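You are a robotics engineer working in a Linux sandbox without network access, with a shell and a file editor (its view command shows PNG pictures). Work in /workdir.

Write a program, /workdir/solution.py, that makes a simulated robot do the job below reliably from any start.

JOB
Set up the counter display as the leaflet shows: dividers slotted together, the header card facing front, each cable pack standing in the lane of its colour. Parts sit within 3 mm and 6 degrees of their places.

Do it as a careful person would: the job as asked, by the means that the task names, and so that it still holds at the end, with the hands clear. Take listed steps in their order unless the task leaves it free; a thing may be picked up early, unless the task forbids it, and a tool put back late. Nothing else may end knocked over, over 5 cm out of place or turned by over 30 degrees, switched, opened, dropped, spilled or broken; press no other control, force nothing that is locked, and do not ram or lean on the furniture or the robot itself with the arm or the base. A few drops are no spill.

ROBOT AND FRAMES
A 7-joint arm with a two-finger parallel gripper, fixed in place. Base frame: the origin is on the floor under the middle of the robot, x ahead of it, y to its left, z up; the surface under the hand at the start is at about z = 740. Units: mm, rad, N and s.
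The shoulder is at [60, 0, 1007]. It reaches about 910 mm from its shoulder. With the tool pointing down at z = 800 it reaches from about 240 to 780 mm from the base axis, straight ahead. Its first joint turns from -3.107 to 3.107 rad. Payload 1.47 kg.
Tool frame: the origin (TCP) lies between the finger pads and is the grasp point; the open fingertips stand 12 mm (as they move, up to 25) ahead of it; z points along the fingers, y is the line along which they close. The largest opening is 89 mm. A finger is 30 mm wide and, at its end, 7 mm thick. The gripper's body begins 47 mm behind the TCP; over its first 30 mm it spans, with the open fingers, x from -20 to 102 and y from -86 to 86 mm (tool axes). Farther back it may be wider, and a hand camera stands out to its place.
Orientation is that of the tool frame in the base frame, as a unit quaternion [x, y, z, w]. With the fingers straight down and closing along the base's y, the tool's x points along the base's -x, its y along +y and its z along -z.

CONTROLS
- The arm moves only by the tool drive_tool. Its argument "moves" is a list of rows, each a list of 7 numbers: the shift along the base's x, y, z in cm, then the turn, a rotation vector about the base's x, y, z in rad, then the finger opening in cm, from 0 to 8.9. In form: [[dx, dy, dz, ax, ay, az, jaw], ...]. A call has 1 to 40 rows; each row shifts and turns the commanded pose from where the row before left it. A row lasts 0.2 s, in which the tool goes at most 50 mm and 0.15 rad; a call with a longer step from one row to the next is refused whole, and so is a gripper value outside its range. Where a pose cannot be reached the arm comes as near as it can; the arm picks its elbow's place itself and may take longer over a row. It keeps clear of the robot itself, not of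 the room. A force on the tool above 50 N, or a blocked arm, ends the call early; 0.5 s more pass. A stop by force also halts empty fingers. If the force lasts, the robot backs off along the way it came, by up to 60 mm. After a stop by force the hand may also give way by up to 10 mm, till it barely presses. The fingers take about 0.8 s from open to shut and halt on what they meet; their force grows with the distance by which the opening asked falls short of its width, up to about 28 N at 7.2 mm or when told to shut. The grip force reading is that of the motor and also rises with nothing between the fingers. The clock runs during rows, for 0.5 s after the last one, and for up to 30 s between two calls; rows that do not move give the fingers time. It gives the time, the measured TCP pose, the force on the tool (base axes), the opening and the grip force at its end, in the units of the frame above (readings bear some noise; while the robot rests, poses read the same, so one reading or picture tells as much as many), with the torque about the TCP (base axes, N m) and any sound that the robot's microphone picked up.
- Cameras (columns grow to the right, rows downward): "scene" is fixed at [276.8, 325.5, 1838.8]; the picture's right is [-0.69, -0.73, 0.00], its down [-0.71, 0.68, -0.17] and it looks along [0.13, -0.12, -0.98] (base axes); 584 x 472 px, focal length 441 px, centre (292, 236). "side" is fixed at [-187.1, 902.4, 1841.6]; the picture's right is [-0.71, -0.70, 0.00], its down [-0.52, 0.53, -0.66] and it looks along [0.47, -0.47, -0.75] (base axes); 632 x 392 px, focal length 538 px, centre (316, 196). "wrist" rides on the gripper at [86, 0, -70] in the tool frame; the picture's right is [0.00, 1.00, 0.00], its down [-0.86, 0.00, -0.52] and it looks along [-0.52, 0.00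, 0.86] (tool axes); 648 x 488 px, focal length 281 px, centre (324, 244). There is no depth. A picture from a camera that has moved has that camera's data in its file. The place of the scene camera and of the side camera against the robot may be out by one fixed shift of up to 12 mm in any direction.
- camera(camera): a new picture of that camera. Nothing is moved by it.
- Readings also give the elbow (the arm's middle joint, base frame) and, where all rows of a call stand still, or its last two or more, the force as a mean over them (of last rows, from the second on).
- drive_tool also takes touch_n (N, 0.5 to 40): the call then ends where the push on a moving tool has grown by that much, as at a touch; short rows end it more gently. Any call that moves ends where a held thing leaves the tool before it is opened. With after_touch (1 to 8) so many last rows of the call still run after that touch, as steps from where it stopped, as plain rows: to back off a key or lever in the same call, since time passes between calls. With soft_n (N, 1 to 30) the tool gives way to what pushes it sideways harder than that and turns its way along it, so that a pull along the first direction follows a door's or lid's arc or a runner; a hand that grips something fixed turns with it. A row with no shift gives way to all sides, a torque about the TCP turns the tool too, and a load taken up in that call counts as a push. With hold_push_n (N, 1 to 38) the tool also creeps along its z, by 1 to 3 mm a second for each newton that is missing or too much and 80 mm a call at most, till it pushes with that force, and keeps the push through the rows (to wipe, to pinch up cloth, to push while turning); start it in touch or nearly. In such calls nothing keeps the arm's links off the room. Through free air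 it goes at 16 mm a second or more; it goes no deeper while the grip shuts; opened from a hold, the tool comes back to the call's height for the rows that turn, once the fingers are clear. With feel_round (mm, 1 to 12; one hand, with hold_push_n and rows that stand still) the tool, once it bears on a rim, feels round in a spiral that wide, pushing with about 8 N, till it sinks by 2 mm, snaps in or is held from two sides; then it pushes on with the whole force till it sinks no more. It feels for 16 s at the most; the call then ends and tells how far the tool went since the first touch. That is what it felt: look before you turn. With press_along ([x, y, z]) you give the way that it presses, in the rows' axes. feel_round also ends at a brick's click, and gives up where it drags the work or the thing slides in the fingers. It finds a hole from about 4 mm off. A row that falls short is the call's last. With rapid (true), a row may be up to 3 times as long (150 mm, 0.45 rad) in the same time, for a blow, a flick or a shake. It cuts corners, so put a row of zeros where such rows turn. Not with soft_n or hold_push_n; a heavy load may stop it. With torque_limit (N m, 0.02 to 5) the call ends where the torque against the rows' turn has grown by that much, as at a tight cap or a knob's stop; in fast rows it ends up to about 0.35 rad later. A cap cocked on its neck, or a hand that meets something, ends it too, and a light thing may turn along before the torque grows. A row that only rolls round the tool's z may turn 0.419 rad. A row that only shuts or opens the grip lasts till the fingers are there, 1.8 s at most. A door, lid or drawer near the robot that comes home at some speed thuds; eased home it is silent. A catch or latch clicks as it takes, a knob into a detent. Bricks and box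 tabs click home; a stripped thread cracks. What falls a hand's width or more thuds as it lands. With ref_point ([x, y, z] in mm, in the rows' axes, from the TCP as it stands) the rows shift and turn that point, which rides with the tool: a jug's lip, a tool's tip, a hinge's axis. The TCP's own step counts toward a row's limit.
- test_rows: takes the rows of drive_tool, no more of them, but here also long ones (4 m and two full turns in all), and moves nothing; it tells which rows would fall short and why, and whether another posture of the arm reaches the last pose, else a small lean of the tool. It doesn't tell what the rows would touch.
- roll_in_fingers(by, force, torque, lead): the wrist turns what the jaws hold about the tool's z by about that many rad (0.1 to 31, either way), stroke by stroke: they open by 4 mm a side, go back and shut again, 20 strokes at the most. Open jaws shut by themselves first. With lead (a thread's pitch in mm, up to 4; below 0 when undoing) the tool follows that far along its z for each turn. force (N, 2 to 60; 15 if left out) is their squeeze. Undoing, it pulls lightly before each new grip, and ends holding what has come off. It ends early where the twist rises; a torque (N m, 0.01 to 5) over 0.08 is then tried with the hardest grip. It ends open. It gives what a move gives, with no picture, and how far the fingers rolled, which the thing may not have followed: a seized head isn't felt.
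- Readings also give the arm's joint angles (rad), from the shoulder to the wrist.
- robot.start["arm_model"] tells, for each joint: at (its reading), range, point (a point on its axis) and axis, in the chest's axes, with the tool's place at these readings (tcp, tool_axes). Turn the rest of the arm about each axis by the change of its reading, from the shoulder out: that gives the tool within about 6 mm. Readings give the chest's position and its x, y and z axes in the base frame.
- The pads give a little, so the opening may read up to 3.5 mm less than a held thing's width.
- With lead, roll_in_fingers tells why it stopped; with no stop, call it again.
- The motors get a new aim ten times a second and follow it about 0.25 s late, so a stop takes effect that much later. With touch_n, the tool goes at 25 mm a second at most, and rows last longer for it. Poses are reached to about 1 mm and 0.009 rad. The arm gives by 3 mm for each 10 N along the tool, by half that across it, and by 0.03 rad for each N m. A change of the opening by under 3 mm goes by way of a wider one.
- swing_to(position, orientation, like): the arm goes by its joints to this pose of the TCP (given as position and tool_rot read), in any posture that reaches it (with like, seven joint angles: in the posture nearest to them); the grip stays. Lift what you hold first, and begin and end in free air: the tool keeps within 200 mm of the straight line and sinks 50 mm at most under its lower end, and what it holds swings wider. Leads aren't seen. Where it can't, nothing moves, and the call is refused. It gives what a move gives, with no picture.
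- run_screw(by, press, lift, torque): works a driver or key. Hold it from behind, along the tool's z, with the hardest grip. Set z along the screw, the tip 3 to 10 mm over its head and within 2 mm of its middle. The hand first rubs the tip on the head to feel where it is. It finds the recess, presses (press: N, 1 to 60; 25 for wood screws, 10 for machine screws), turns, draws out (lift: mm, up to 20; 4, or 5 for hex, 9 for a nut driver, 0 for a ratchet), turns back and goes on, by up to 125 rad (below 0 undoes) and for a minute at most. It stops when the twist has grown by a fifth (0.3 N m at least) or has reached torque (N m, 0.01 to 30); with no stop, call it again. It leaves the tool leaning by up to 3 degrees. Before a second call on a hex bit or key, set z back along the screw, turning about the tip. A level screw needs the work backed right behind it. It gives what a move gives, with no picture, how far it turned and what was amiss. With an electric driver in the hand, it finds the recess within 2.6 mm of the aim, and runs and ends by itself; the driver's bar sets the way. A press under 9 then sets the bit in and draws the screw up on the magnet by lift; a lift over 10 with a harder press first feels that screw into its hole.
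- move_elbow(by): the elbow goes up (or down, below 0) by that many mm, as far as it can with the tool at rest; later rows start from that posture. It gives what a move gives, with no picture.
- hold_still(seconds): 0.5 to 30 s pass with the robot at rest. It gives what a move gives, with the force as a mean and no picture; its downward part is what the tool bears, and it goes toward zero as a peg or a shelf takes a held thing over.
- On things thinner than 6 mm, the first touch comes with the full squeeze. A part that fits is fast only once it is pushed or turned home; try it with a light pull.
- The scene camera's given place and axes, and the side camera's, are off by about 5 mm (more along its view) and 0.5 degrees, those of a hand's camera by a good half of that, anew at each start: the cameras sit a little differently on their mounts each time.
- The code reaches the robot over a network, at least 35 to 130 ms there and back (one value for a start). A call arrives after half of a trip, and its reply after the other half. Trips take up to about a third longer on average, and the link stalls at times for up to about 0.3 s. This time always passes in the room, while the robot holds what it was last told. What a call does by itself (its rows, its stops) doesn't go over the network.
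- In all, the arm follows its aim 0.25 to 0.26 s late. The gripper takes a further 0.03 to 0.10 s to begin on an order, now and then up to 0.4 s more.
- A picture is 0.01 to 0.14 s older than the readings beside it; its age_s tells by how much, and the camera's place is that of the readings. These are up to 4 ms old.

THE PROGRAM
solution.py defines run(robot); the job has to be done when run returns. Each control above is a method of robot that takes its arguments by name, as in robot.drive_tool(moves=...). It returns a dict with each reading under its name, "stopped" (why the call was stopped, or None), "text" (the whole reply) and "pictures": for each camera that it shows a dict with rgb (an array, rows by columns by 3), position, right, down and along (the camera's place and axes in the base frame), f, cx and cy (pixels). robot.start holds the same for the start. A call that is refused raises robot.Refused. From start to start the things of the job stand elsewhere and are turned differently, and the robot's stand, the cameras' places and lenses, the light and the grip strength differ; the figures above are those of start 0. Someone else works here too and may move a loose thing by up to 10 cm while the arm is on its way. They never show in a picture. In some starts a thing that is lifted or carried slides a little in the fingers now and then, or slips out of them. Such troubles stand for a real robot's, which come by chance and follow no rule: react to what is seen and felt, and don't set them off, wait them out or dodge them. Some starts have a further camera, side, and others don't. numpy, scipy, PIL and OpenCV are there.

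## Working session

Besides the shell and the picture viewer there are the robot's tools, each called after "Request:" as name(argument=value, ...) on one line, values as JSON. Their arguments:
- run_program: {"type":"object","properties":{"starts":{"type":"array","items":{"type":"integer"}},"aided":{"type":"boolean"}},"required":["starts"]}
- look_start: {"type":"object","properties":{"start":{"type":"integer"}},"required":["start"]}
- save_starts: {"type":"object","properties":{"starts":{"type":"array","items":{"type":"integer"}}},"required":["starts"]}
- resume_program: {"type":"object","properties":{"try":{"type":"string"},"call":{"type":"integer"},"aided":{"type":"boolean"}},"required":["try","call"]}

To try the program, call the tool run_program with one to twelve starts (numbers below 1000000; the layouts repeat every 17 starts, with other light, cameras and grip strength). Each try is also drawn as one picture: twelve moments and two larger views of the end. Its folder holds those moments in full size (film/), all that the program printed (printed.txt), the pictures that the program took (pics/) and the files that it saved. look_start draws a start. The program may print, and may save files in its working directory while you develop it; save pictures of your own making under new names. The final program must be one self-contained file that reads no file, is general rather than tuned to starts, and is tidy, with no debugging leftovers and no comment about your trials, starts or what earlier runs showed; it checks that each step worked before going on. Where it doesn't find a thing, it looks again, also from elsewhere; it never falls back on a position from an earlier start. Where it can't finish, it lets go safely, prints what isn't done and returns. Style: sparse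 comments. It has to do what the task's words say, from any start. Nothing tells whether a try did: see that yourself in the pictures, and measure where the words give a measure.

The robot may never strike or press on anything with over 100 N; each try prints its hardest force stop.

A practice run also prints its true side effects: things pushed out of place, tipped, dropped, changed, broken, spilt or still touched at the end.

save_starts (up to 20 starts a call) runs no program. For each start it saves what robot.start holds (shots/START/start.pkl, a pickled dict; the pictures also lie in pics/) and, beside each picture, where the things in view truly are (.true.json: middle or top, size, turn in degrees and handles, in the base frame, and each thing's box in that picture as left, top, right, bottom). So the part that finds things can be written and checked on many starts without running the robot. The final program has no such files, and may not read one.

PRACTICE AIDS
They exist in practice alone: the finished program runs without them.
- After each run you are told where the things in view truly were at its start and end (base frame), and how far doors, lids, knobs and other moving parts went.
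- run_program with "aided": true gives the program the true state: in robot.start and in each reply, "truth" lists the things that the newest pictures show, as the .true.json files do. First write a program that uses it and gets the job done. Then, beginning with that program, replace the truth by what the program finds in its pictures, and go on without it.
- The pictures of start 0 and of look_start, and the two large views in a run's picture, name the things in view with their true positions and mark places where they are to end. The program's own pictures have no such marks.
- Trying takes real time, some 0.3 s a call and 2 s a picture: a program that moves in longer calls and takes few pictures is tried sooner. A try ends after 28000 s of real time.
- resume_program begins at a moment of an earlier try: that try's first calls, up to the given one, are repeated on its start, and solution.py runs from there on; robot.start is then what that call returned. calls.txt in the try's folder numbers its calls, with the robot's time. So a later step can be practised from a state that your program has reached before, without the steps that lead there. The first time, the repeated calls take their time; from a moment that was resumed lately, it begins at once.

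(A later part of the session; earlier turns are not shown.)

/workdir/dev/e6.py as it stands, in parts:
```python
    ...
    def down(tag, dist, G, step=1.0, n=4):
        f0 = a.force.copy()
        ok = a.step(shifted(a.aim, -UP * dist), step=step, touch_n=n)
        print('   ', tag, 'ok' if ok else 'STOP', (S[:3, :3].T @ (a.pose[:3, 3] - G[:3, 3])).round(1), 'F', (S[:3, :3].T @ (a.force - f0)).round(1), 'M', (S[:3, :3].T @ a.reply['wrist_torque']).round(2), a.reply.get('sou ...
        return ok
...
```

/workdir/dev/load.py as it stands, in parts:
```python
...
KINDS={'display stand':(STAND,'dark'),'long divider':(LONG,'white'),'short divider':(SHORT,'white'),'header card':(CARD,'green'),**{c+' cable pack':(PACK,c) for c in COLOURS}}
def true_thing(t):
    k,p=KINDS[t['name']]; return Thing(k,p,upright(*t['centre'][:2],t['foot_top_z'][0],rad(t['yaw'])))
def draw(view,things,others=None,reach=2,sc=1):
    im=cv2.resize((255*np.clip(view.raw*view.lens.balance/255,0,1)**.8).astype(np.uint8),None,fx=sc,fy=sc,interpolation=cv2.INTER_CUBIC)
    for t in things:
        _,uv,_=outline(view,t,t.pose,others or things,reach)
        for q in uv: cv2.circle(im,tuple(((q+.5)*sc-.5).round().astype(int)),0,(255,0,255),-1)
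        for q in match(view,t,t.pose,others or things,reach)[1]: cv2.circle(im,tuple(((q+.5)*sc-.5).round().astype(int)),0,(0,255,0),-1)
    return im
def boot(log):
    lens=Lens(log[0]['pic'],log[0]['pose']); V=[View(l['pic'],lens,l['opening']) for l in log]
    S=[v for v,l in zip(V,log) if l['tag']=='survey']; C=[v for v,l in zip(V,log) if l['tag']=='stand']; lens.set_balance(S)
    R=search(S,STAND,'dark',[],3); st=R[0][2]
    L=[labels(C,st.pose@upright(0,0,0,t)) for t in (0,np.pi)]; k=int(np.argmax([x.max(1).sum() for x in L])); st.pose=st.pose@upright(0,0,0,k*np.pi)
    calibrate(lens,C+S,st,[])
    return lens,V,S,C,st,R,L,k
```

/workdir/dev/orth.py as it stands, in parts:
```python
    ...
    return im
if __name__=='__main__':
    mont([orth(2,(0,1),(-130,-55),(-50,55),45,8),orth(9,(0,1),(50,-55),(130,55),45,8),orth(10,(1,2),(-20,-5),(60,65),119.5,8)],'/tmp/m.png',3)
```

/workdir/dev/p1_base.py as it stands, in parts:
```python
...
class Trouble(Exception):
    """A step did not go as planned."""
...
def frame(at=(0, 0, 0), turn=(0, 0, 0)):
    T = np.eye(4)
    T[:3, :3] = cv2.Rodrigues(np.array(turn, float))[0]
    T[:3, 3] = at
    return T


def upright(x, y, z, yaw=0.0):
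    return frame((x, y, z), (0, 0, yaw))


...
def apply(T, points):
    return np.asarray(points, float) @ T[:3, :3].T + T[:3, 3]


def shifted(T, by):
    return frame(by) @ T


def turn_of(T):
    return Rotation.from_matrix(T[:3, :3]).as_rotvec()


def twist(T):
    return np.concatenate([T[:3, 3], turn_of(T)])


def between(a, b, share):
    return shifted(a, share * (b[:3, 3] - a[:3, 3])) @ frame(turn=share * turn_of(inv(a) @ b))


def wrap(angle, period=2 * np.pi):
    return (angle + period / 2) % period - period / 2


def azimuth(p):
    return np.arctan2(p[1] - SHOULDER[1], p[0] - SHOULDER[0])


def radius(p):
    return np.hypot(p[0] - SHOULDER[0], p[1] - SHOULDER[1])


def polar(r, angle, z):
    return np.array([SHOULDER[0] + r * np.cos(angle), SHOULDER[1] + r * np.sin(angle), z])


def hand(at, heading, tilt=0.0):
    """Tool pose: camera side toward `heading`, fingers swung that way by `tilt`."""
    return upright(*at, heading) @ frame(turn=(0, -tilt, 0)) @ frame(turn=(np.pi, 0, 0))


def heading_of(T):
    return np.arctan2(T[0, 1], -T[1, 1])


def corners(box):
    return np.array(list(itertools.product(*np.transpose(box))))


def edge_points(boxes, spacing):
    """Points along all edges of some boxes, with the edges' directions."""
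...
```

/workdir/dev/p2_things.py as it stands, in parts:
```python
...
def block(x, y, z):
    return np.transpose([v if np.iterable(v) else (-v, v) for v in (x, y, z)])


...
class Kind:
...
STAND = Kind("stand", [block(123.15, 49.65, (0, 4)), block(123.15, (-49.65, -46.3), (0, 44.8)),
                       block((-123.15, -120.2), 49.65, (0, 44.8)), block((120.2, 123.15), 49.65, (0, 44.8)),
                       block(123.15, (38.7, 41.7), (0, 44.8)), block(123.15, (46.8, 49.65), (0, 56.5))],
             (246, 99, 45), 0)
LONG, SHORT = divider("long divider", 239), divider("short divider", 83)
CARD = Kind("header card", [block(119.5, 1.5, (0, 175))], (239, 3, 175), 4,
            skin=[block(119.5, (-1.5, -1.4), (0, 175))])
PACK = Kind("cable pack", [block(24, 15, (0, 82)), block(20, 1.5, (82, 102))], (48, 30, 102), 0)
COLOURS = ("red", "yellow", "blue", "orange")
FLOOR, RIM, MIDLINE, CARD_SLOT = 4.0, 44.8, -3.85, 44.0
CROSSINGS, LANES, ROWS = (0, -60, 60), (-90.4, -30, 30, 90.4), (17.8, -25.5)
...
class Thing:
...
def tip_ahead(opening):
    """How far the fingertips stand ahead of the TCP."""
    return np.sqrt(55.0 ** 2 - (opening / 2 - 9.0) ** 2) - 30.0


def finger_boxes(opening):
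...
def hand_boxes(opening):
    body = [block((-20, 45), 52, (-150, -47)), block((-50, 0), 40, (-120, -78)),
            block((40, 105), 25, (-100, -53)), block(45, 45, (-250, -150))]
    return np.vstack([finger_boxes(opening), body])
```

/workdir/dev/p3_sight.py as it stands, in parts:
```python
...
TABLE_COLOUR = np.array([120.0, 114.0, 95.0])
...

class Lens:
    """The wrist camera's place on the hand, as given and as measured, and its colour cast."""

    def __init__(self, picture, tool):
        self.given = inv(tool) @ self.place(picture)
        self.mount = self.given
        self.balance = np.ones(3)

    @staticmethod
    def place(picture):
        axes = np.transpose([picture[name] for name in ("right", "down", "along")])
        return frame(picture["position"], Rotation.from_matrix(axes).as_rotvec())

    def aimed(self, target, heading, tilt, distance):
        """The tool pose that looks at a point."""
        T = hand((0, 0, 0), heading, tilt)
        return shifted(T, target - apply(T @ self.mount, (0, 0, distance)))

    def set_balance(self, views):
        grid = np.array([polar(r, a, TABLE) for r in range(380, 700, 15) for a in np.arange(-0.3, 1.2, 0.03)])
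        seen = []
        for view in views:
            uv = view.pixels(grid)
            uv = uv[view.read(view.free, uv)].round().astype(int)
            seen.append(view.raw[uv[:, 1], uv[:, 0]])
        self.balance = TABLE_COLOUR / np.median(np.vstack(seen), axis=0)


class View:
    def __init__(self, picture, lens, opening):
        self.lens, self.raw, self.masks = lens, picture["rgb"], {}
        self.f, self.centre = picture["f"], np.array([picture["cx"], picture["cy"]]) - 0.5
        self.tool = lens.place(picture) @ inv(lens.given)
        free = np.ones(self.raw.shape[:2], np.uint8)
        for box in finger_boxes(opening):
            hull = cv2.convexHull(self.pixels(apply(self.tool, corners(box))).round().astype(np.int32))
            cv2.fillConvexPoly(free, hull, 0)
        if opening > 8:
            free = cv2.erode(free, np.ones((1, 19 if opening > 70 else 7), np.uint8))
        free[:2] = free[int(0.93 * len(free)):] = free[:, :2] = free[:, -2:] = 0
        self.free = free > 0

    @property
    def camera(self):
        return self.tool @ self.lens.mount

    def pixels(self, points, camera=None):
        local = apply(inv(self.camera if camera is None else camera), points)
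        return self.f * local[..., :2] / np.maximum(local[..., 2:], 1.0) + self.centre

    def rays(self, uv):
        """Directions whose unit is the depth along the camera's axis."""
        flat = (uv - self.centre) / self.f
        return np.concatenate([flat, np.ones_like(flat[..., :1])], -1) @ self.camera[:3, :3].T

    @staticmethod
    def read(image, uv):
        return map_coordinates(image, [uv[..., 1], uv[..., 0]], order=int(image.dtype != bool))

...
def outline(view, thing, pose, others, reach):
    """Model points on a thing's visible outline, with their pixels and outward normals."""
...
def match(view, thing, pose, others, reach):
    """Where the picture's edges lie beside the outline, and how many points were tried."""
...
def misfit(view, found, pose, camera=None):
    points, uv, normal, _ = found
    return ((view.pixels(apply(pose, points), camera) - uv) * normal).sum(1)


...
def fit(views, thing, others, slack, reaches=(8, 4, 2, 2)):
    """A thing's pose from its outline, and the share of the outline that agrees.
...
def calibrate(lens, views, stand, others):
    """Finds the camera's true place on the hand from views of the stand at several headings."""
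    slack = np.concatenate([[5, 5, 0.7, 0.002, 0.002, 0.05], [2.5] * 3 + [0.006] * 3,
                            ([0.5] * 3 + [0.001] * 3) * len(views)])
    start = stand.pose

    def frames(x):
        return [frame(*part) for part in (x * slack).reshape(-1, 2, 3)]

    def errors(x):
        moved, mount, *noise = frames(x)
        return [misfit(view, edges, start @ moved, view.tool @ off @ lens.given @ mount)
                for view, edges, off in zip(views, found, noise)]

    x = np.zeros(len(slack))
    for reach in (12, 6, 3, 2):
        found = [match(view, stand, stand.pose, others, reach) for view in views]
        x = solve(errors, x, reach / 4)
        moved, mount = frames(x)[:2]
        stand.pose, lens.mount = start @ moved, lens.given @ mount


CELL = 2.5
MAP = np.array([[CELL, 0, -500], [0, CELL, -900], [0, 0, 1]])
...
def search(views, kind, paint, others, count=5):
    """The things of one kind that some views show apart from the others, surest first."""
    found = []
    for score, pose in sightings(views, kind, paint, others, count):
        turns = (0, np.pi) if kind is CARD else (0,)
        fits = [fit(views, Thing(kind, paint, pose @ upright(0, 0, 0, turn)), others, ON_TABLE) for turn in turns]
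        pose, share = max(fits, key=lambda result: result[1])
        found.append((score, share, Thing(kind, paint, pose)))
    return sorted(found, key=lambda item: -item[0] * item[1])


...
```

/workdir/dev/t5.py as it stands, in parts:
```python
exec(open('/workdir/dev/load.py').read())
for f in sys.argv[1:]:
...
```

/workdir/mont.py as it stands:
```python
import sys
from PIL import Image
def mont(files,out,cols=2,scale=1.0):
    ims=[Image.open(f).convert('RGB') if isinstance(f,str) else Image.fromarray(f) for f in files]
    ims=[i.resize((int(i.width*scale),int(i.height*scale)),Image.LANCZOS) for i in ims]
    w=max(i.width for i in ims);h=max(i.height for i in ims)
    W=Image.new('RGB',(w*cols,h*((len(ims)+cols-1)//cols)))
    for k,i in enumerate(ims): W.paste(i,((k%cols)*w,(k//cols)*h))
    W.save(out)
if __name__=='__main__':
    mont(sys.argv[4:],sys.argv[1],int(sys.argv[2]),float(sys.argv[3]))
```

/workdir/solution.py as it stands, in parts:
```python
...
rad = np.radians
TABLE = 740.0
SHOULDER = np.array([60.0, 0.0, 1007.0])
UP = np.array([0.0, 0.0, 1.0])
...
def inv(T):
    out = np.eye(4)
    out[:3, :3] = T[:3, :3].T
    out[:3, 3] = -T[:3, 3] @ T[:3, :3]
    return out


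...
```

```bash
cd /workdir
python - <<'E'
p='dev/p3_sight.py'; s=open(p).read()
a=s.index('class Lens'); b=s.index('    def aimed')
s=s[:a]+'''class Lens:
    """The wrist camera's place on the hand, as given and as measured, and its colour cast."""

    def __init__(self, picture, tool):
        axes = np.transpose([picture[name] for name in ("right", "down", "along")])
        self.given = inv(tool) @ frame(picture["position"], Rotation.from_matrix(axes).as_rotvec())
        self.mount = self.given
        self.balance = np.ones(3)

'''+s[b:]
a=s.index('class View'); b=s.index('    @property\n    def camera')
s=s[:a]+'''class View:
    """A wrist picture with the tool pose at which it was taken."""

    def __init__(self, picture, tool, opening, lens):
        self.raw, self.tool, self.opening, self.lens = picture["rgb"], tool, opening, lens
        self.f, self.centre = picture["f"], np.array([picture["cx"], picture["cy"]]) - 0.5
        self.refresh()

    def refresh(self):
        """Marks the pixels that the hand does not cover."""
        free = np.ones(self.raw.shape[:2], np.uint8)
        for box in finger_boxes(self.opening):
            hull = cv2.convexHull(self.pixels(corners(box), self.lens.mount).round().astype(np.int32))
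            cv2.fillConvexPoly(free, hull, 0)
        if self.opening > 8:
            free = cv2.erode(free, np.ones((1, 19 if self.opening > 70 else 7), np.uint8))
        free[:2] = free[int(self.pixels((0, 0, -36), self.lens.mount)[1]):] = free[:, :2] = free[:, -2:] = 0
        self.free, self.masks = free > 0, {}

'''+s[b:]
s=s.replace("[2.5] * 3 + [0.006] * 3","[3] * 3 + [0.006] * 3")
s=s.replace("""        stand.pose, lens.mount = start @ moved, lens.given @ mount
""","""        stand.pose, lens.mount = start @ moved, lens.given @ mount
        for view in views:
            view.refresh()
""")
s=s.replace("""        self.balance = TABLE_COLOUR / np.median(np.vstack(seen), axis=0)
""","""        self.balance = TABLE_COLOUR / np.median(np.vstack(seen), axis=0)
""")
open(p,'w').write(s)
p='dev/load.py'; s=open(p).read()
s=s.replace("def boot(log):","def boot(log,mode=0):\n    if mode:\n        P=[frame(l['pic']['position'],Rotation.from_matrix(np.transpose([l['pic'][n] for n in ('right','down','along')])).as_rotvec()) for l in log]\n        x=np.linalg.lstsq(np.vstack([np.hstack([l['pose'][:3,:3],np.eye(3)]) for l in log]),np.hstack([p[:3,3]-l['pose'][:3,3] for p,l in zip(P,log)]),rcond=None)[0]\n        M=frame(x[:3],np.mean([turn_of(inv(l['pose'])@p) for p,l in zip(P,log)],0))\n        log=[dict(l,pose=between(l['pose'],shifted(p,-x[3:])@inv(M),mode)) for p,l in zip(P,log)]")
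s=s.replace("View(l['pic'],lens,l['opening'])","View(l['pic'],l['pose'],l['opening'],lens)")
s=s.replace("calibrate(lens,C+S,st,[])","calibrate(lens,C+S,st,[]); [v.refresh() for v in V]")
open(p,'w').write(s)
E
cat > dev/t4.py <<'E'
exec(open('/workdir/dev/load.py').read())
for mode in (0,.5,1):
  E=[];D=[];PK=[];ST=[]
  for f in sys.argv[1:]:
    log,T=pickle.load(open(f,'rb'))
    lens,V,S,C,st,R,L,k=boot(log,mode)
    ST.append((st.pose-true_thing(T['display stand'][0]).pose)[:2,3])
    E+=[twist(inv(st.pose)@fit([v],st,[],(3,3,1,.003,.003,.02))[0])[[0,1,2,5]]*(1,1,1,120) for v in C]
    th=[true_thing(t) for k in T if k in KINDS for t in T[k]]
    for v,l in zip(V,log):
        if 'divider' in l['tag']:
            c=min([t for t in th if t.kind.name==l['tag']],key=lambda t:abs(apply(inv(v.tool),t.middle)[1])*10+np.linalg.norm(t.middle-v.tool[:3,3]))
            p,sh=fit([v],c,th,(3,3,0,0,0,.02)); D.append(v.tool[:3,:3].T@(p-c.pose)[:3,3])
        if 'pack' in l['tag']:
            c=min([t for t in th if t.kind is PACK],key=lambda t:np.linalg.norm(t.middle-v.tool[:3,3]))
            p,sh=fit([v],c,th,(3,3,0,0,0,.05)); PK.append(v.tool[:3,:3].T@(p-c.pose)[:3,3])
  print(mode,'stand',np.sqrt(np.mean(np.square(ST),0)),'views',np.std(E,0),'div',np.mean(D,0)[:2],np.std(D,0)[:2],'pack',np.mean(PK,0)[:2],np.std(PK,0)[:2])
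E
python dev/t4.py runs/007_start{22,25,19,33}/log.pkl > /tmp/a & python dev/t4.py runs/007_start{17,20,24,27,30}/log.pkl > /tmp/b; wait; cat /tmp/a /tmp/b
```

```text
0 stand [312.4  172.37] views [0.23 0.19 0.3  0.13] div [ 0.26 -1.28] [0.66 2.18] pack [-1.89 -0.48] [1.85 1.65]
0.5 stand [0.48 0.19] views [0.26 0.29 0.33 0.18] div [ 0.03 -0.08] [0.52 0.37] pack [-1.05  0.08] [0.33 0.45]
1 stand [0.44 0.18] views [0.31 0.31 0.36 0.17] div [-0.08 -0.14] [0.66 0.44] pack [-0.96 -0.1 ] [0.32 0.55]
0 stand [0.23 0.35] views [0.36 0.27 0.33 0.13] div [-0.75 -0.35] [1.16 0.39] pack [-1.07 -0.15] [0.5  0.51]
0.5 stand [0.25 0.4 ] views [0.34 0.26 0.33 0.11] div [-0.72 -0.31] [1.01 0.26] pack [-1.1  -0.14] [0.41 0.4 ]
1 stand [0.28 0.48] views [0.35 0.27 0.34 0.12] div [-0.75 -0.32] [0.99 0.26] pack [-1.13 -0.19] [0.42 0.49]
```

```bash
cd /workdir; sed -i 's/return sorted(found, key=lambda item: -item\[0\] \* item\[1\])/return sorted(found, key=lambda item: -item[0] * (1 if kind is STAND else item[1]))/' dev/p3_sight.py
cat > dev/t6.py <<'E'
exec(open('/workdir/dev/load.py').read())
from collections import defaultdict
R=defaultdict(list); B={}
def tally(v,t,th):
    f=match(v,t,t.pose,th,3); e=-misfit(v,f,t.pose); d=apply(inv(v.camera),apply(t.pose,f[0]))[:,2]
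    allp=outline(v,t,t.pose,th,3)[0]
    def key(p):
        w=t.kind.ways[np.argmin(np.abs(t.kind.points-p).sum(1))].argmax(); q=np.abs(p).round(1).tolist()
        if t.kind is STAND: q[1]=round(p[1],1)
        q[w]='*'; return (t.kind.name[:5],*map(str,q))
    for p in allp: R[key(p)+('n',)].append(1)
    for p,x,z in zip(f[0],e,d): R[key(p)].append((x,x*z/v.f))
for f in sorted(glob.glob('runs/007_*/log.pkl')):
    log,T=pickle.load(open(f,'rb'))
    lens,V,S,C,st,_,L,k=boot(log); B[f]=(lens.mount,lens.balance,st.pose)
    th=[st]+[true_thing(t) for k in T if k in KINDS and 'stand' not in k for t in T[k]]
    N=[v for v,l in zip(V,log) if l['tag']!='survey']
    for t in th:
        if t.kind is PACK: W=[v for v in N if np.linalg.norm(v.camera[:3,3]-t.middle)<330]; t.pose=fit(W+S,t,th,(1,1,0,0,0,.02))[0]
        elif t.kind is CARD: W=[v for v,l in zip(V,log) if l['tag']=='cardfront']; t.pose=fit(W+S,t,th,(1,1,0,.03,0,.01))[0]
        elif t.kind is STAND: W=C
        else: W=[v for v,l in zip(V,log) if 'div' in l['tag']]+C
        for v in W: tally(v,t,th)
pickle.dump(B,open('/tmp/boots.pkl','wb'))
for k in sorted(R):
    if k[-1]!='n' and len(R[k])>25:
        a=np.array(R[k]); print(k,len(a),'of',len(R[k+('n',)]),'px %.2f sd %.2f mm %.2f'%(np.median(a[:,0]),a[:,0].std(),np.median(a[:,1])))
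E
python dev/t6.py
```

```text
('cable', '*', '1.5', '102.0') 575 of 635 px -0.48 sd 0.84 mm -0.41
('cable', '*', '15.0', '0.0') 2179 of 2857 px -0.30 sd 0.82 mm -0.30
('cable', '*', '15.0', '82.0') 2182 of 2863 px -1.64 sd 1.03 mm -1.32
('cable', '20.0', '*', '102.0') 126 of 142 px -1.02 sd 0.91 mm -0.75
('cable', '20.0', '1.5', '*') 515 of 598 px -0.45 sd 0.87 mm -0.37
('cable', '24.0', '*', '0.0') 1413 of 1527 px -0.09 sd 0.68 mm -0.08
('cable', '24.0', '*', '82.0') 1378 of 1960 px -1.03 sd 1.07 mm -0.84
('cable', '24.0', '15.0', '*') 8633 of 10020 px -0.35 sd 0.71 mm -0.31
('heade', '*', '1.4', '175.0') 513 of 528 px -0.22 sd 0.29 mm -0.19
('heade', '*', '1.5', '175.0') 513 of 528 px -0.12 sd 0.29 mm -0.11
('heade', '119.5', '1.4', '*') 715 of 1044 px -0.68 sd 0.56 mm -0.79
('heade', '119.5', '1.5', '*') 718 of 1044 px -0.73 sd 0.57 mm -0.84
('long ', '*', '1.5', '0.0') 811 of 3405 px -0.17 sd 1.09 mm -0.18
('long ', '*', '1.5', '3.0') 578 of 609 px 0.05 sd 0.45 mm 0.04
('long ', '*', '1.5', '52.0') 6750 of 6921 px -0.15 sd 0.87 mm -0.13
('long ', '116.5', '1.5', '*') 288 of 317 px 0.22 sd 0.55 mm 0.21
('long ', '119.5', '*', '52.0') 27 of 27 px -0.86 sd 0.72 mm -0.66
('long ', '119.5', '1.5', '*') 1012 of 1156 px -0.01 sd 1.00 mm -0.01
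('short', '*', '1.5', '0.0') 653 of 3244 px 0.12 sd 1.44 mm 0.11
('short', '*', '1.5', '3.0') 662 of 979 px 0.24 sd 1.22 mm 0.20
('short', '*', '1.5', '52.0') 7983 of 8156 px -0.20 sd 0.99 mm -0.17
('short', '38.5', '1.5', '*') 1163 of 1530 px 0.12 sd 0.98 mm 0.08
('short', '41.5', '*', '52.0') 119 of 121 px -0.70 sd 0.82 mm -0.62
('short', '41.5', '1.5', '*') 2519 of 4475 px -0.30 sd 1.07 mm -0.25
('stand', '*', '-49.6', '0.0') 941 of 1992 px 0.05 sd 0.52 mm 0.05
('stand', '*', '-49.6', '4.0') 82 of 82 px -0.39 sd 0.44 mm -0.40
('stand', '*', '-49.6', '44.8') 1959 of 1984 px 0.10 sd 0.35 mm 0.08
('stand', '*', '49.6', '0.0') 597 of 1992 px -0.04 sd 0.57 mm -0.04
('stand', '*', '49.6', '4.0') 82 of 83 px -0.53 sd 0.20 mm -0.50
('stand', '*', '49.6', '56.5') 1785 of 1911 px -0.12 sd 0.32 mm -0.11
('stand', '123.2', '*', '0.0') 720 of 759 px -0.06 sd 0.74 mm -0.04
('stand', '123.2', '*', '4.0') 343 of 363 px 0.08 sd 0.70 mm 0.06
('stand', '123.2', '*', '44.8') 1804 of 1898 px -0.02 sd 0.55 mm -0.01
('stand', '123.2', '-46.3', '*') 72 of 72 px 1.05 sd 0.63 mm 0.73
('stand', '123.2', '-49.6', '*') 518 of 951 px -0.10 sd 0.77 mm -0.10
('stand', '123.2', '38.7', '*') 52 of 52 px 0.44 sd 0.67 mm 0.31
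('stand', '123.2', '41.7', '*') 53 of 53 px 0.28 sd 0.67 mm 0.19
('stand', '123.2', '46.8', '*') 124 of 212 px 0.11 sd 0.97 mm 0.09
('stand', '123.2', '49.6', '*') 432 of 1056 px -0.12 sd 0.84 mm -0.09
```

```bash
cd /workdir; python - <<'E'
p='dev/p2_things.py'; s=open(p).read()
s=s.replace('[block(24, 15, (0, 82)), block(20, 1.5, (82, 102))], (48, 30, 102), 0)','[block(24, 15, (0, 80)), block(20, 1.2, (80, 102))], (48, 30, 102), 0)\nHOLDER = Kind("holder", [block(100, 22, (-4, 20))], (200, 44, 24), 4)\nRACK = Kind("rack", [block(104, 68, (-4, 20))], (208, 136, 24), 4)')
s=s.replace("skin=[block(119.5, (-1.5, -1.4), (0, 175))]","skin=[block(118.8, (-1.5, -1.4), (0, 175))]")
open(p,'w').write(s)
E
cat > dev/p4_arm.py <<'E'
# Motion: swings by the joints at a safe height, straight lines below it.

CRUISE = 1075.0


def stretch(T):
    """Shoulder-to-wrist distance that a tool pose needs; the arm has 648 mm."""
    r = apply(T, (0, 0, -247)) - SHOULDER
    along = r @ T[:3, 2]
    return np.hypot(along, np.linalg.norm(r - along * T[:3, 2]) - 76)


def way_up(T):
    """Poses from T to the safe height: straight up as far as the arm reaches, then inward."""
    while T[2, 3] < CRUISE and stretch(shifted(T, 5 * UP)) < 640:
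        T = shifted(T, 5 * UP)
    gate = shifted(T, max(CRUISE - T[2, 3], 0) * UP)
    while stretch(gate) > 625 and radius(gate[:3, 3]) > 300:
        gate = shifted(gate, polar(-5, azimuth(gate[:3, 3]), SHOULDER[2]) - SHOULDER)
    return [T, gate]


class Chain:
    """The arm's kinematics, to choose postures with the elbow up and the joints off their ends."""

    def __init__(self, start, tool):
        model, chest = start["arm_model"], np.eye(4)
        chest[:3] = np.transpose([*start["chest axes"], start["chest position"]])
        self.tool, self.at, self.range = tool, np.array(model["at"]), np.transpose(model["range"])
        self.points, self.axes = apply(chest, model["point"]), np.array(model["axis"]) @ chest[:3, :3].T

    def forward(self, joints):
        T = np.eye(4)
        for point, axis, angle in zip(self.points, self.axes, joints - self.at):
            T = T @ frame(point, axis * angle) @ frame(-point)
        return T @ self.tool

    def posture(self, goal):
        def errors(q):
            strain = np.maximum(np.abs(q - self.range.mean(0)) - np.ptp(self.range, axis=0) / 2 + 0.4, 0)
            return np.concatenate([twist(inv(goal) @ self.forward(q)) * (1, 1, 1, 300, 300, 300),
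                                   (q[2], 0.3 * q[4]), 6 * strain])
        angle = azimuth(apply(goal, (0, 0, -200)))
        guess = (angle, 0.1, 0, 1.7, 0, 1.3, wrap(angle - heading_of(goal)))
        return least_squares(errors, guess, ftol=1e-4, max_nfev=60).x


class Arm:
    def __init__(self, robot):
        self.robot = robot
        self.take(robot.start)
        self.chain = Chain(robot.start, self.pose)
        self.aim, self.jaw = self.pose, 89.0

    def take(self, reply):
        self.reply = reply
        self.pose = frame(reply["position"], Rotation.from_quat(reply["tool_rot"]).as_rotvec())
        self.load = np.concatenate([reply.get("mean force", reply["contact_force"]), reply["wrist_torque"]])
        self.opening, self.joints = reply["grip_width"], np.array(reply["joint angles"])
        return not reply["stopped"]

    def line(self, *goals, step=35.0, **options):
        """Straight moves through some poses; tells whether they ran to their end."""
        poses = [self.aim]
        for goal in goals:
            start, move = poses[-1], twist(inv(poses[-1]) @ goal)
            count = int(np.ceil(max(np.linalg.norm(move[:3]) / step, np.linalg.norm(move[3:]) / 0.1) - 1e-6))
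            poses += [between(start, goal, (k + 1) / count) for k in range(count)]
        rows = [[*map(float, (b - a)[:3, 3] / 10), *map(float, turn_of(b @ inv(a))), self.jaw / 10]
                for a, b in zip(poses, poses[1:])]
        self.aim = poses[-1]
        for first in range(0, len(rows), 40):
            if not self.take(self.robot.drive_tool(moves=rows[first:first + 40], **options)):
                self.aim = self.pose
                return False
        if np.linalg.norm((self.pose - self.aim)[:3, 3]) > 8:
            self.aim = self.pose
            return False
        return True

    def glide(self, *goals, step=35.0):
        """Straight moves through free air."""
        if not self.line(*goals, step=step):
            raise Trouble(f"the arm did not get there ({self.reply['stopped'] or 'out of reach'})")

    def swing(self, goal):
        start, end = self.joints, self.chain.posture(goal)
        count = int(np.abs((end - start) * (1, 1, 0.7, 1, 0.5, 1, 0.2)).max() // 1.3) + 1
        for k in range(1, count + 1):
            joints = start + (end - start) * k / count
            pose = goal if k == count else self.chain.forward(joints)
            pose = shifted(pose, max(min(goal[2, 3], self.pose[2, 3]) - pose[2, 3], 0) * UP)
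            try:
                went = self.take(self.robot.swing_to(
                    position=pose[:3, 3].tolist(), orientation=Rotation.from_matrix(pose[:3, :3]).as_quat().tolist(),
                    like=np.clip(joints, *self.chain.range).tolist()))
            except self.robot.Refused as why:
                raise Trouble(f"a swing was refused ({why})") from None
            self.aim = pose if went else self.pose
            if not went:
                raise Trouble(f"the arm was stopped ({self.reply['stopped']})")

    def rise(self):
        if self.aim[2, 3] < CRUISE - 6:
            self.glide(*way_up(self.aim))

    def go(self, goal):
        """To any pose, by way of the safe height."""
        self.rise()
        above, gate = way_up(goal)
        self.swing(gate)
        self.glide(above, goal)

    def trim(self, goal, points, within):
        """Nudges the tool till these points of it are where they would be at the goal."""
        for _ in range(5):
            if np.abs(apply(self.pose, points) - apply(goal, points))[:, :2].max() < within:
                break
            fix = twist(inv(self.pose) @ goal) * 0.8
            if not self.line(self.aim @ frame(fix[:3], fix[3:]), step=3, touch_n=4):
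                break

    def grip(self, opening):
        self.jaw = float(opening)
        self.take(self.robot.drive_tool(moves=[[0, 0, 0, 0, 0, 0, self.jaw / 10]]))


E
cat > dev/p5_plan.py <<'E'
# Planning: which part to take, how to hold it and which way round to set it down.

@dataclass(eq=False)
class Place:
    """Where a part belongs, in the stand's frame."""
    name: str
    kind: Kind
    paint: str
    seat: np.ndarray
    part: Thing = None

    def seats(self):
        return [self.seat] if self.kind is CARD else [self.seat, self.seat @ upright(0, 0, 0, np.pi)]

    def miss(self, stand, pose):
        """How far the middle of a part is from its place (mm), and how far it is turned (rad)."""
        pivot = frame((0, 0, self.kind.size[2] / 2))
        errors = [twist(inv(stand.pose @ seat @ pivot) @ pose @ pivot) for seat in self.seats()]
        return min((np.linalg.norm(e.reshape(2, 3), axis=1) for e in errors), key=lambda miss: miss[1])


@dataclass(eq=False)
class Plan:
    place: Place
    part: Thing
    grip: np.ndarray
    jaw: float
    seat: np.ndarray
    room: float


def plate_grip(kind, tilt):
    """Tool pose on a plate's top edge, with the pads' hold above its middle so that it hangs level."""
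    pad = np.array([(x, 0, -z) for x in range(-14, 15, 2) for z in range(1, 36, 2)])
    depth = {LONG: 23, SHORT: 19, CARD: 30}[kind]
    T = hand((0, 0, 0), 0, tilt)
    if kind is not CARD:
        depth = min(depth * np.cos(tilt) ** 0.5, 28 - 15 * np.sin(tilt))
    touching = apply(T, pad)
    off = touching[touching[:, 2] < depth, 0].mean()
    return shifted(T, (-off, 0, kind.size[2] - depth)) @ frame((0, 0, -tip_ahead(3)))


def grips(kind):
    """Ways to hold a part: tool pose in its frame, opening to come in with, and a cost."""
    if kind is PACK:
        ways = [(hand((0, 0, 82 + 15 * abs(np.sin(tilt))), -np.pi / 2, tilt) @ frame((0, 0, -tip_ahead(40))),
                 jaw, 12 * abs(tilt) + (52 - jaw) / 3)
                for tilt in rad([0, -11, -20, 12, 24]) for jaw in (52, 46)]
    else:
        best = rad(20 if kind is LONG else 10)
        ways = [(plate_grip(kind, tilt), 16, 10 * abs(tilt - best)) for tilt in rad(np.arange(10, 66, 5))]
    return [(upright(0, 0, 0, turn) @ grip, jaw, cost) for grip, jaw, cost in ways for turn in (0, np.pi)]


def release_height(kind, grip):
    """A short divider is let go early, before the fingers meet the long one."""
    if kind is not SHORT:
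        return 0.0
    points = apply(grip, edge_points(finger_boxes(3)[:1], 1.0)[0])
    return kind.size[2] + 2 - points[np.abs(points[:, 0]) < 3.5, 2].min()


def room_for_hand(tool, opening, things, heights=(0, 10, 25, 45, 70)):
    """Least gap between the hand and some things as it comes straight down to a pose."""
    boxes = hand_boxes(opening)
    near = [t for t in things if np.linalg.norm((t.pose - tool)[:2, 3]) < t.kind.size[0] / 2 + 260]
    points = np.vstack([apply(t.pose, t.kind.hull) for t in near] + [[(0, 0, 0)]])
    room = apply(tool, np.vstack([*map(corners, boxes)]))[:, 2].min() - TABLE
    for height in heights:
        local = apply(inv(shifted(tool, height * UP)), points)
        local = local[(np.abs(local[:, :2]) < 125).all(1) & (local[:, 2] < 45)]
        if len(local):
            room = min(room, gap(boxes, np.eye(4), local))
    return room


def awkwardness(tool):
    """A cost for poses near the end of the arm's reach or leaning away from it; inf if beyond."""
    reach = max(stretch(tool), stretch(shifted(tool, 60 * UP)))
    outward = -tool[:3, 2] @ (polar(1, azimuth(tool[:3, 3]), SHOULDER[2]) - SHOULDER)
    roll = abs(wrap(azimuth(tool[:3, 3]) - heading_of(tool)))
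    return np.inf if reach > 641 else max(reach - 615, 0) / 12 + 6 * max(outward, 0) + 0.3 * roll


def choose(places, parts, stand, things):
    """The best way to bring one of the parts to one of the places."""
    best, least = None, np.inf
    for part in parts:
        others = [t for t in things if t is not part]
        for grip, jaw, cost in grips(part.kind):
            cost += awkwardness(part.pose @ grip)
            if cost >= least:
                continue
            room = room_for_hand(part.pose @ grip, jaw, others)
            for place in (p for p in places if p.paint == part.paint):
                for seat in place.seats():
                    tool = shifted(stand.pose @ seat @ grip, release_height(part.kind, grip) * UP)
                    total = cost + awkwardness(tool)
                    if total + crowding(room) < least:
                        there = room_for_hand(tool, 46 if part.kind is PACK else 10, others)
                        if total + crowding(room) + crowding(there) < least:
                            least = total + crowding(room) + crowding(there)
                            best = Plan(place, part, grip, jaw, seat, min(room, there))
    if best is None or best.room < -2:
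        raise Trouble(f"the hand has no room for the {parts[0]}")
    return best


def crowding(room):
    return 0.15 * max(8 - room, 0) ** 2


def steps(lanes):
    """The leaflet's steps, each a list of places."""
    rows = [[Place(f"{colour} pack, {row} row", PACK, colour, upright(x, y, FLOOR)) for x, colour in zip(LANES, lanes)]
            for row, y in zip(("back", "front"), ROWS)]
    return [[Place("long divider", LONG, "white", upright(0, MIDLINE, FLOOR))],
            [Place(f"short divider at {x} mm", SHORT, "white", upright(x, MIDLINE, FLOOR, np.pi / 2))
             for x in CROSSINGS],
            [Place("header card", CARD, "green", upright(0, CARD_SLOT, FLOOR))], *rows]


E
cat > dev/t7.py <<'E'
exec(open('/workdir/dev/load.py').read())
import json
LEAF=Kind('leaflet',[block(210,96*(1-z/265),(z,z+15)) for z in range(0,260,15)],(420,193,265),0)
def layout(s):
    T={}
    for f in sorted(glob.glob(f'shots/{s}/pics/*.true.json')):
        J=json.load(open(f)); J=J if isinstance(J,list) else J['things']
        for t in J:
            if not any(np.linalg.norm(np.subtract(t['centre'],o['centre']))<5 for o in T.get(t['name'],[])): T.setdefault(t['name'],[]).append(t)
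    return T
if __name__=='__main__':
  for s in map(int,sys.argv[1:]):
    T=layout(s); t0=time.time()
    th=[true_thing(t) for k in T if k in KINDS for t in T[k]]; st=[t for t in th if t.kind is STAND][0]
    L=[t for t in th if t.kind is LONG][0]; Cd=[t for t in th if t.kind is CARD][0]
    th+=[Thing(RACK,'wood',L.pose),Thing(HOLDER,'wood',Cd.pose)]
    # leaflet: same place relative to the table in the logs that saw it
    lf=[Thing(LEAF,'white',upright(*t['centre'][:2],740,rad(t['yaw']))) for t in T.get('leaflet',[])]
    for f in glob.glob('runs/0*/log.pkl') if not lf else []:
        if int(f.split('start')[1].split('/')[0])%17==s and f[5:8]>='007':
            for l in pickle.load(open(f,'rb'))[0]:
                lf=[Thing(LEAF,'white',upright(*t['centre'][:2],740,rad(t['yaw']))) for t in l['truth'] or [] if t['name']=='leaflet'] or lf
    out=f'{s:2d} n{len(th)} '; placed=[]; lmin=999
    for step in steps(COLOURS):
        todo=list(step)
        while todo:
            parts=[t for t in th if t.kind is todo[0].kind and t not in placed and t.paint in [p.paint for p in todo]]
            try: p=choose(todo,parts,st,th)
            except Trouble as e: out+=f' FAIL({e})'; todo.pop(); continue
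            G0=p.part.pose@p.grip; G1=st.pose@p.seat@p.grip
            tilt=np.degrees(np.arcsin(p.grip[:3,2]@(np.cos(heading_of(p.grip)),np.sin(heading_of(p.grip)),0)))
            out+=f' {str(p.part)[0]}{tilt:.0f}'+(f'/r{p.room:.0f}' if p.room<5 else '')+(f'/s{max(stretch(G0),stretch(G1)):.0f}' if max(stretch(G0),stretch(G1))>620 else '')
            if lf: lmin=min(lmin,room_for_hand(G0,p.jaw,lf,(0,30,60,100,150)),room_for_hand(G1,p.jaw,lf,(0,30,60,100,150)))
            p.part.pose=st.pose@p.seat; placed.append(p.part); todo.remove(p.place)
    print(out,'leaf',round(lmin),round(time.time()-t0),flush=True)
E
python dev/t7.py 0 1 2 3 4 5 6 7 8 > /tmp/a 2>&1 & python dev/t7.py 9 10 11 12 13 14 15 16 > /tmp/b 2>&1; wait; cat /tmp/a /tmp/b
```

```text
 0 n16  l20 s10/r2 s20/r2 s25/r2 h10 r0/r5 b0/r5 o0/r4 y0/r4 b0 r0 o0/r4 y0/r4 leaf 28 3
 1 n16  l20 s10/r2 s10/r2 s10/r2 h10 r0/r5 o0/r5 b0/r4 y0/r4 b0 r0 o0/r4 y0/r4 leaf 28 3
 2 n16  l20 s10/r2 s10/r2 s15/r2 h10 r0/r5 o0/r5 y0/r4 b0/r4 y0 o0 r0/r4 b-20/r4 leaf 28 4
 3 n16  l20 s10/r2 s20/r2 s35/r2 h10 r0/r5 o0/r5 y0/r4 b0/r4 r0 o0 y0/r4 b0/r4 leaf 28 3
 4 n16  l20 s10/r2 s20/r2 s35/r2/s626 h10 o0/r5 r0/r5 b0/r4 y0/r4 o0 y0 r0/r4 b0/r4 leaf 28 3
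 5 n16  l20 s10/r2 s20/r2 s35/r2/s626 h10 y0/r5 o0/r5 r0/r4 b0/r4 y0 o0 r0/r4 b0/r4 leaf 28 3
 6 n16  l30/s634 s10/r2 s35/r2 FAIL(the hand has no room for the short divider) h25/s624 r0/r5 o0/r5 y0/r4 b0/r4 r0 o0 y0/r4 b0/r4 leaf 999 2
 7 n16  l20 s10/r2 s10/r2 s10/r2 h10 r0/r5 b0/r5 o0/r4 y0/r4 b0 r0 o0/r4 y0/r4 leaf 28 4
 8 n16  l20 s10/r2 s10/r2 s10/r2 h10 o0/r5 r0/r5 y0/r4 b0/r4 b0 r0 o0/r4 y0/r4 leaf 28 3
 9 n16  l20 s10/r2 s10/r2 s10/r2 h10 o0/r5 r0/r5 b0/r4 y0/r4 o0 y0 r0/r4 b0/r4 leaf 28 4
10 n16  l20 s10/r2 s10/r2 s10/r2 h10 r0/r5 o0/r5 b0/r4 y0/r4 r0 o0 y0/r4 b0/r4 leaf 28 3
11 n16  l35/s630 s10/r2 s35/r2/s633 s60/r2/s641 h10 y0/r5 o0/r5 r0/r4 b0/r4 y0 o0 r0/r4 b0/r4 leaf 999 2
12 n16  l20 s10/r2 s20/r2 s35/r2/s626 h10 o0/r5 y0/r5 r0/r4 b0/r4 r0 o0 y0/r4 b0/r4 leaf 999 3
13 n16  l20 s10/r2 s10/r2 s10/r2 h10 r0/r5 o0/r5 y0/r4 b0/r4 r0 o0 y0/r4 b0/r4 leaf 28 3
14 n16  l20 s10/r2 s10/r2 s15/r2 h10 r0/r5 o0/r5 y0/r4 b0/r4 r0 o0 y0/r4 b0/r4 leaf 999 3
15 n16  l20 s10/r2 s20/r2 s35/r2/s626 h10 y0/r5 o0/r5 r0/r4 b0/r4 o0 r0 y0/r4 b-11/r4 leaf 999 3
16 n16  l20 s10/r2 s20/r2 s35/r2/s626 h10 r0/r5 o0/r5 y0/r4 b0/r4 y0 o0 r0/r4 b0/r4 leaf 4 3
```

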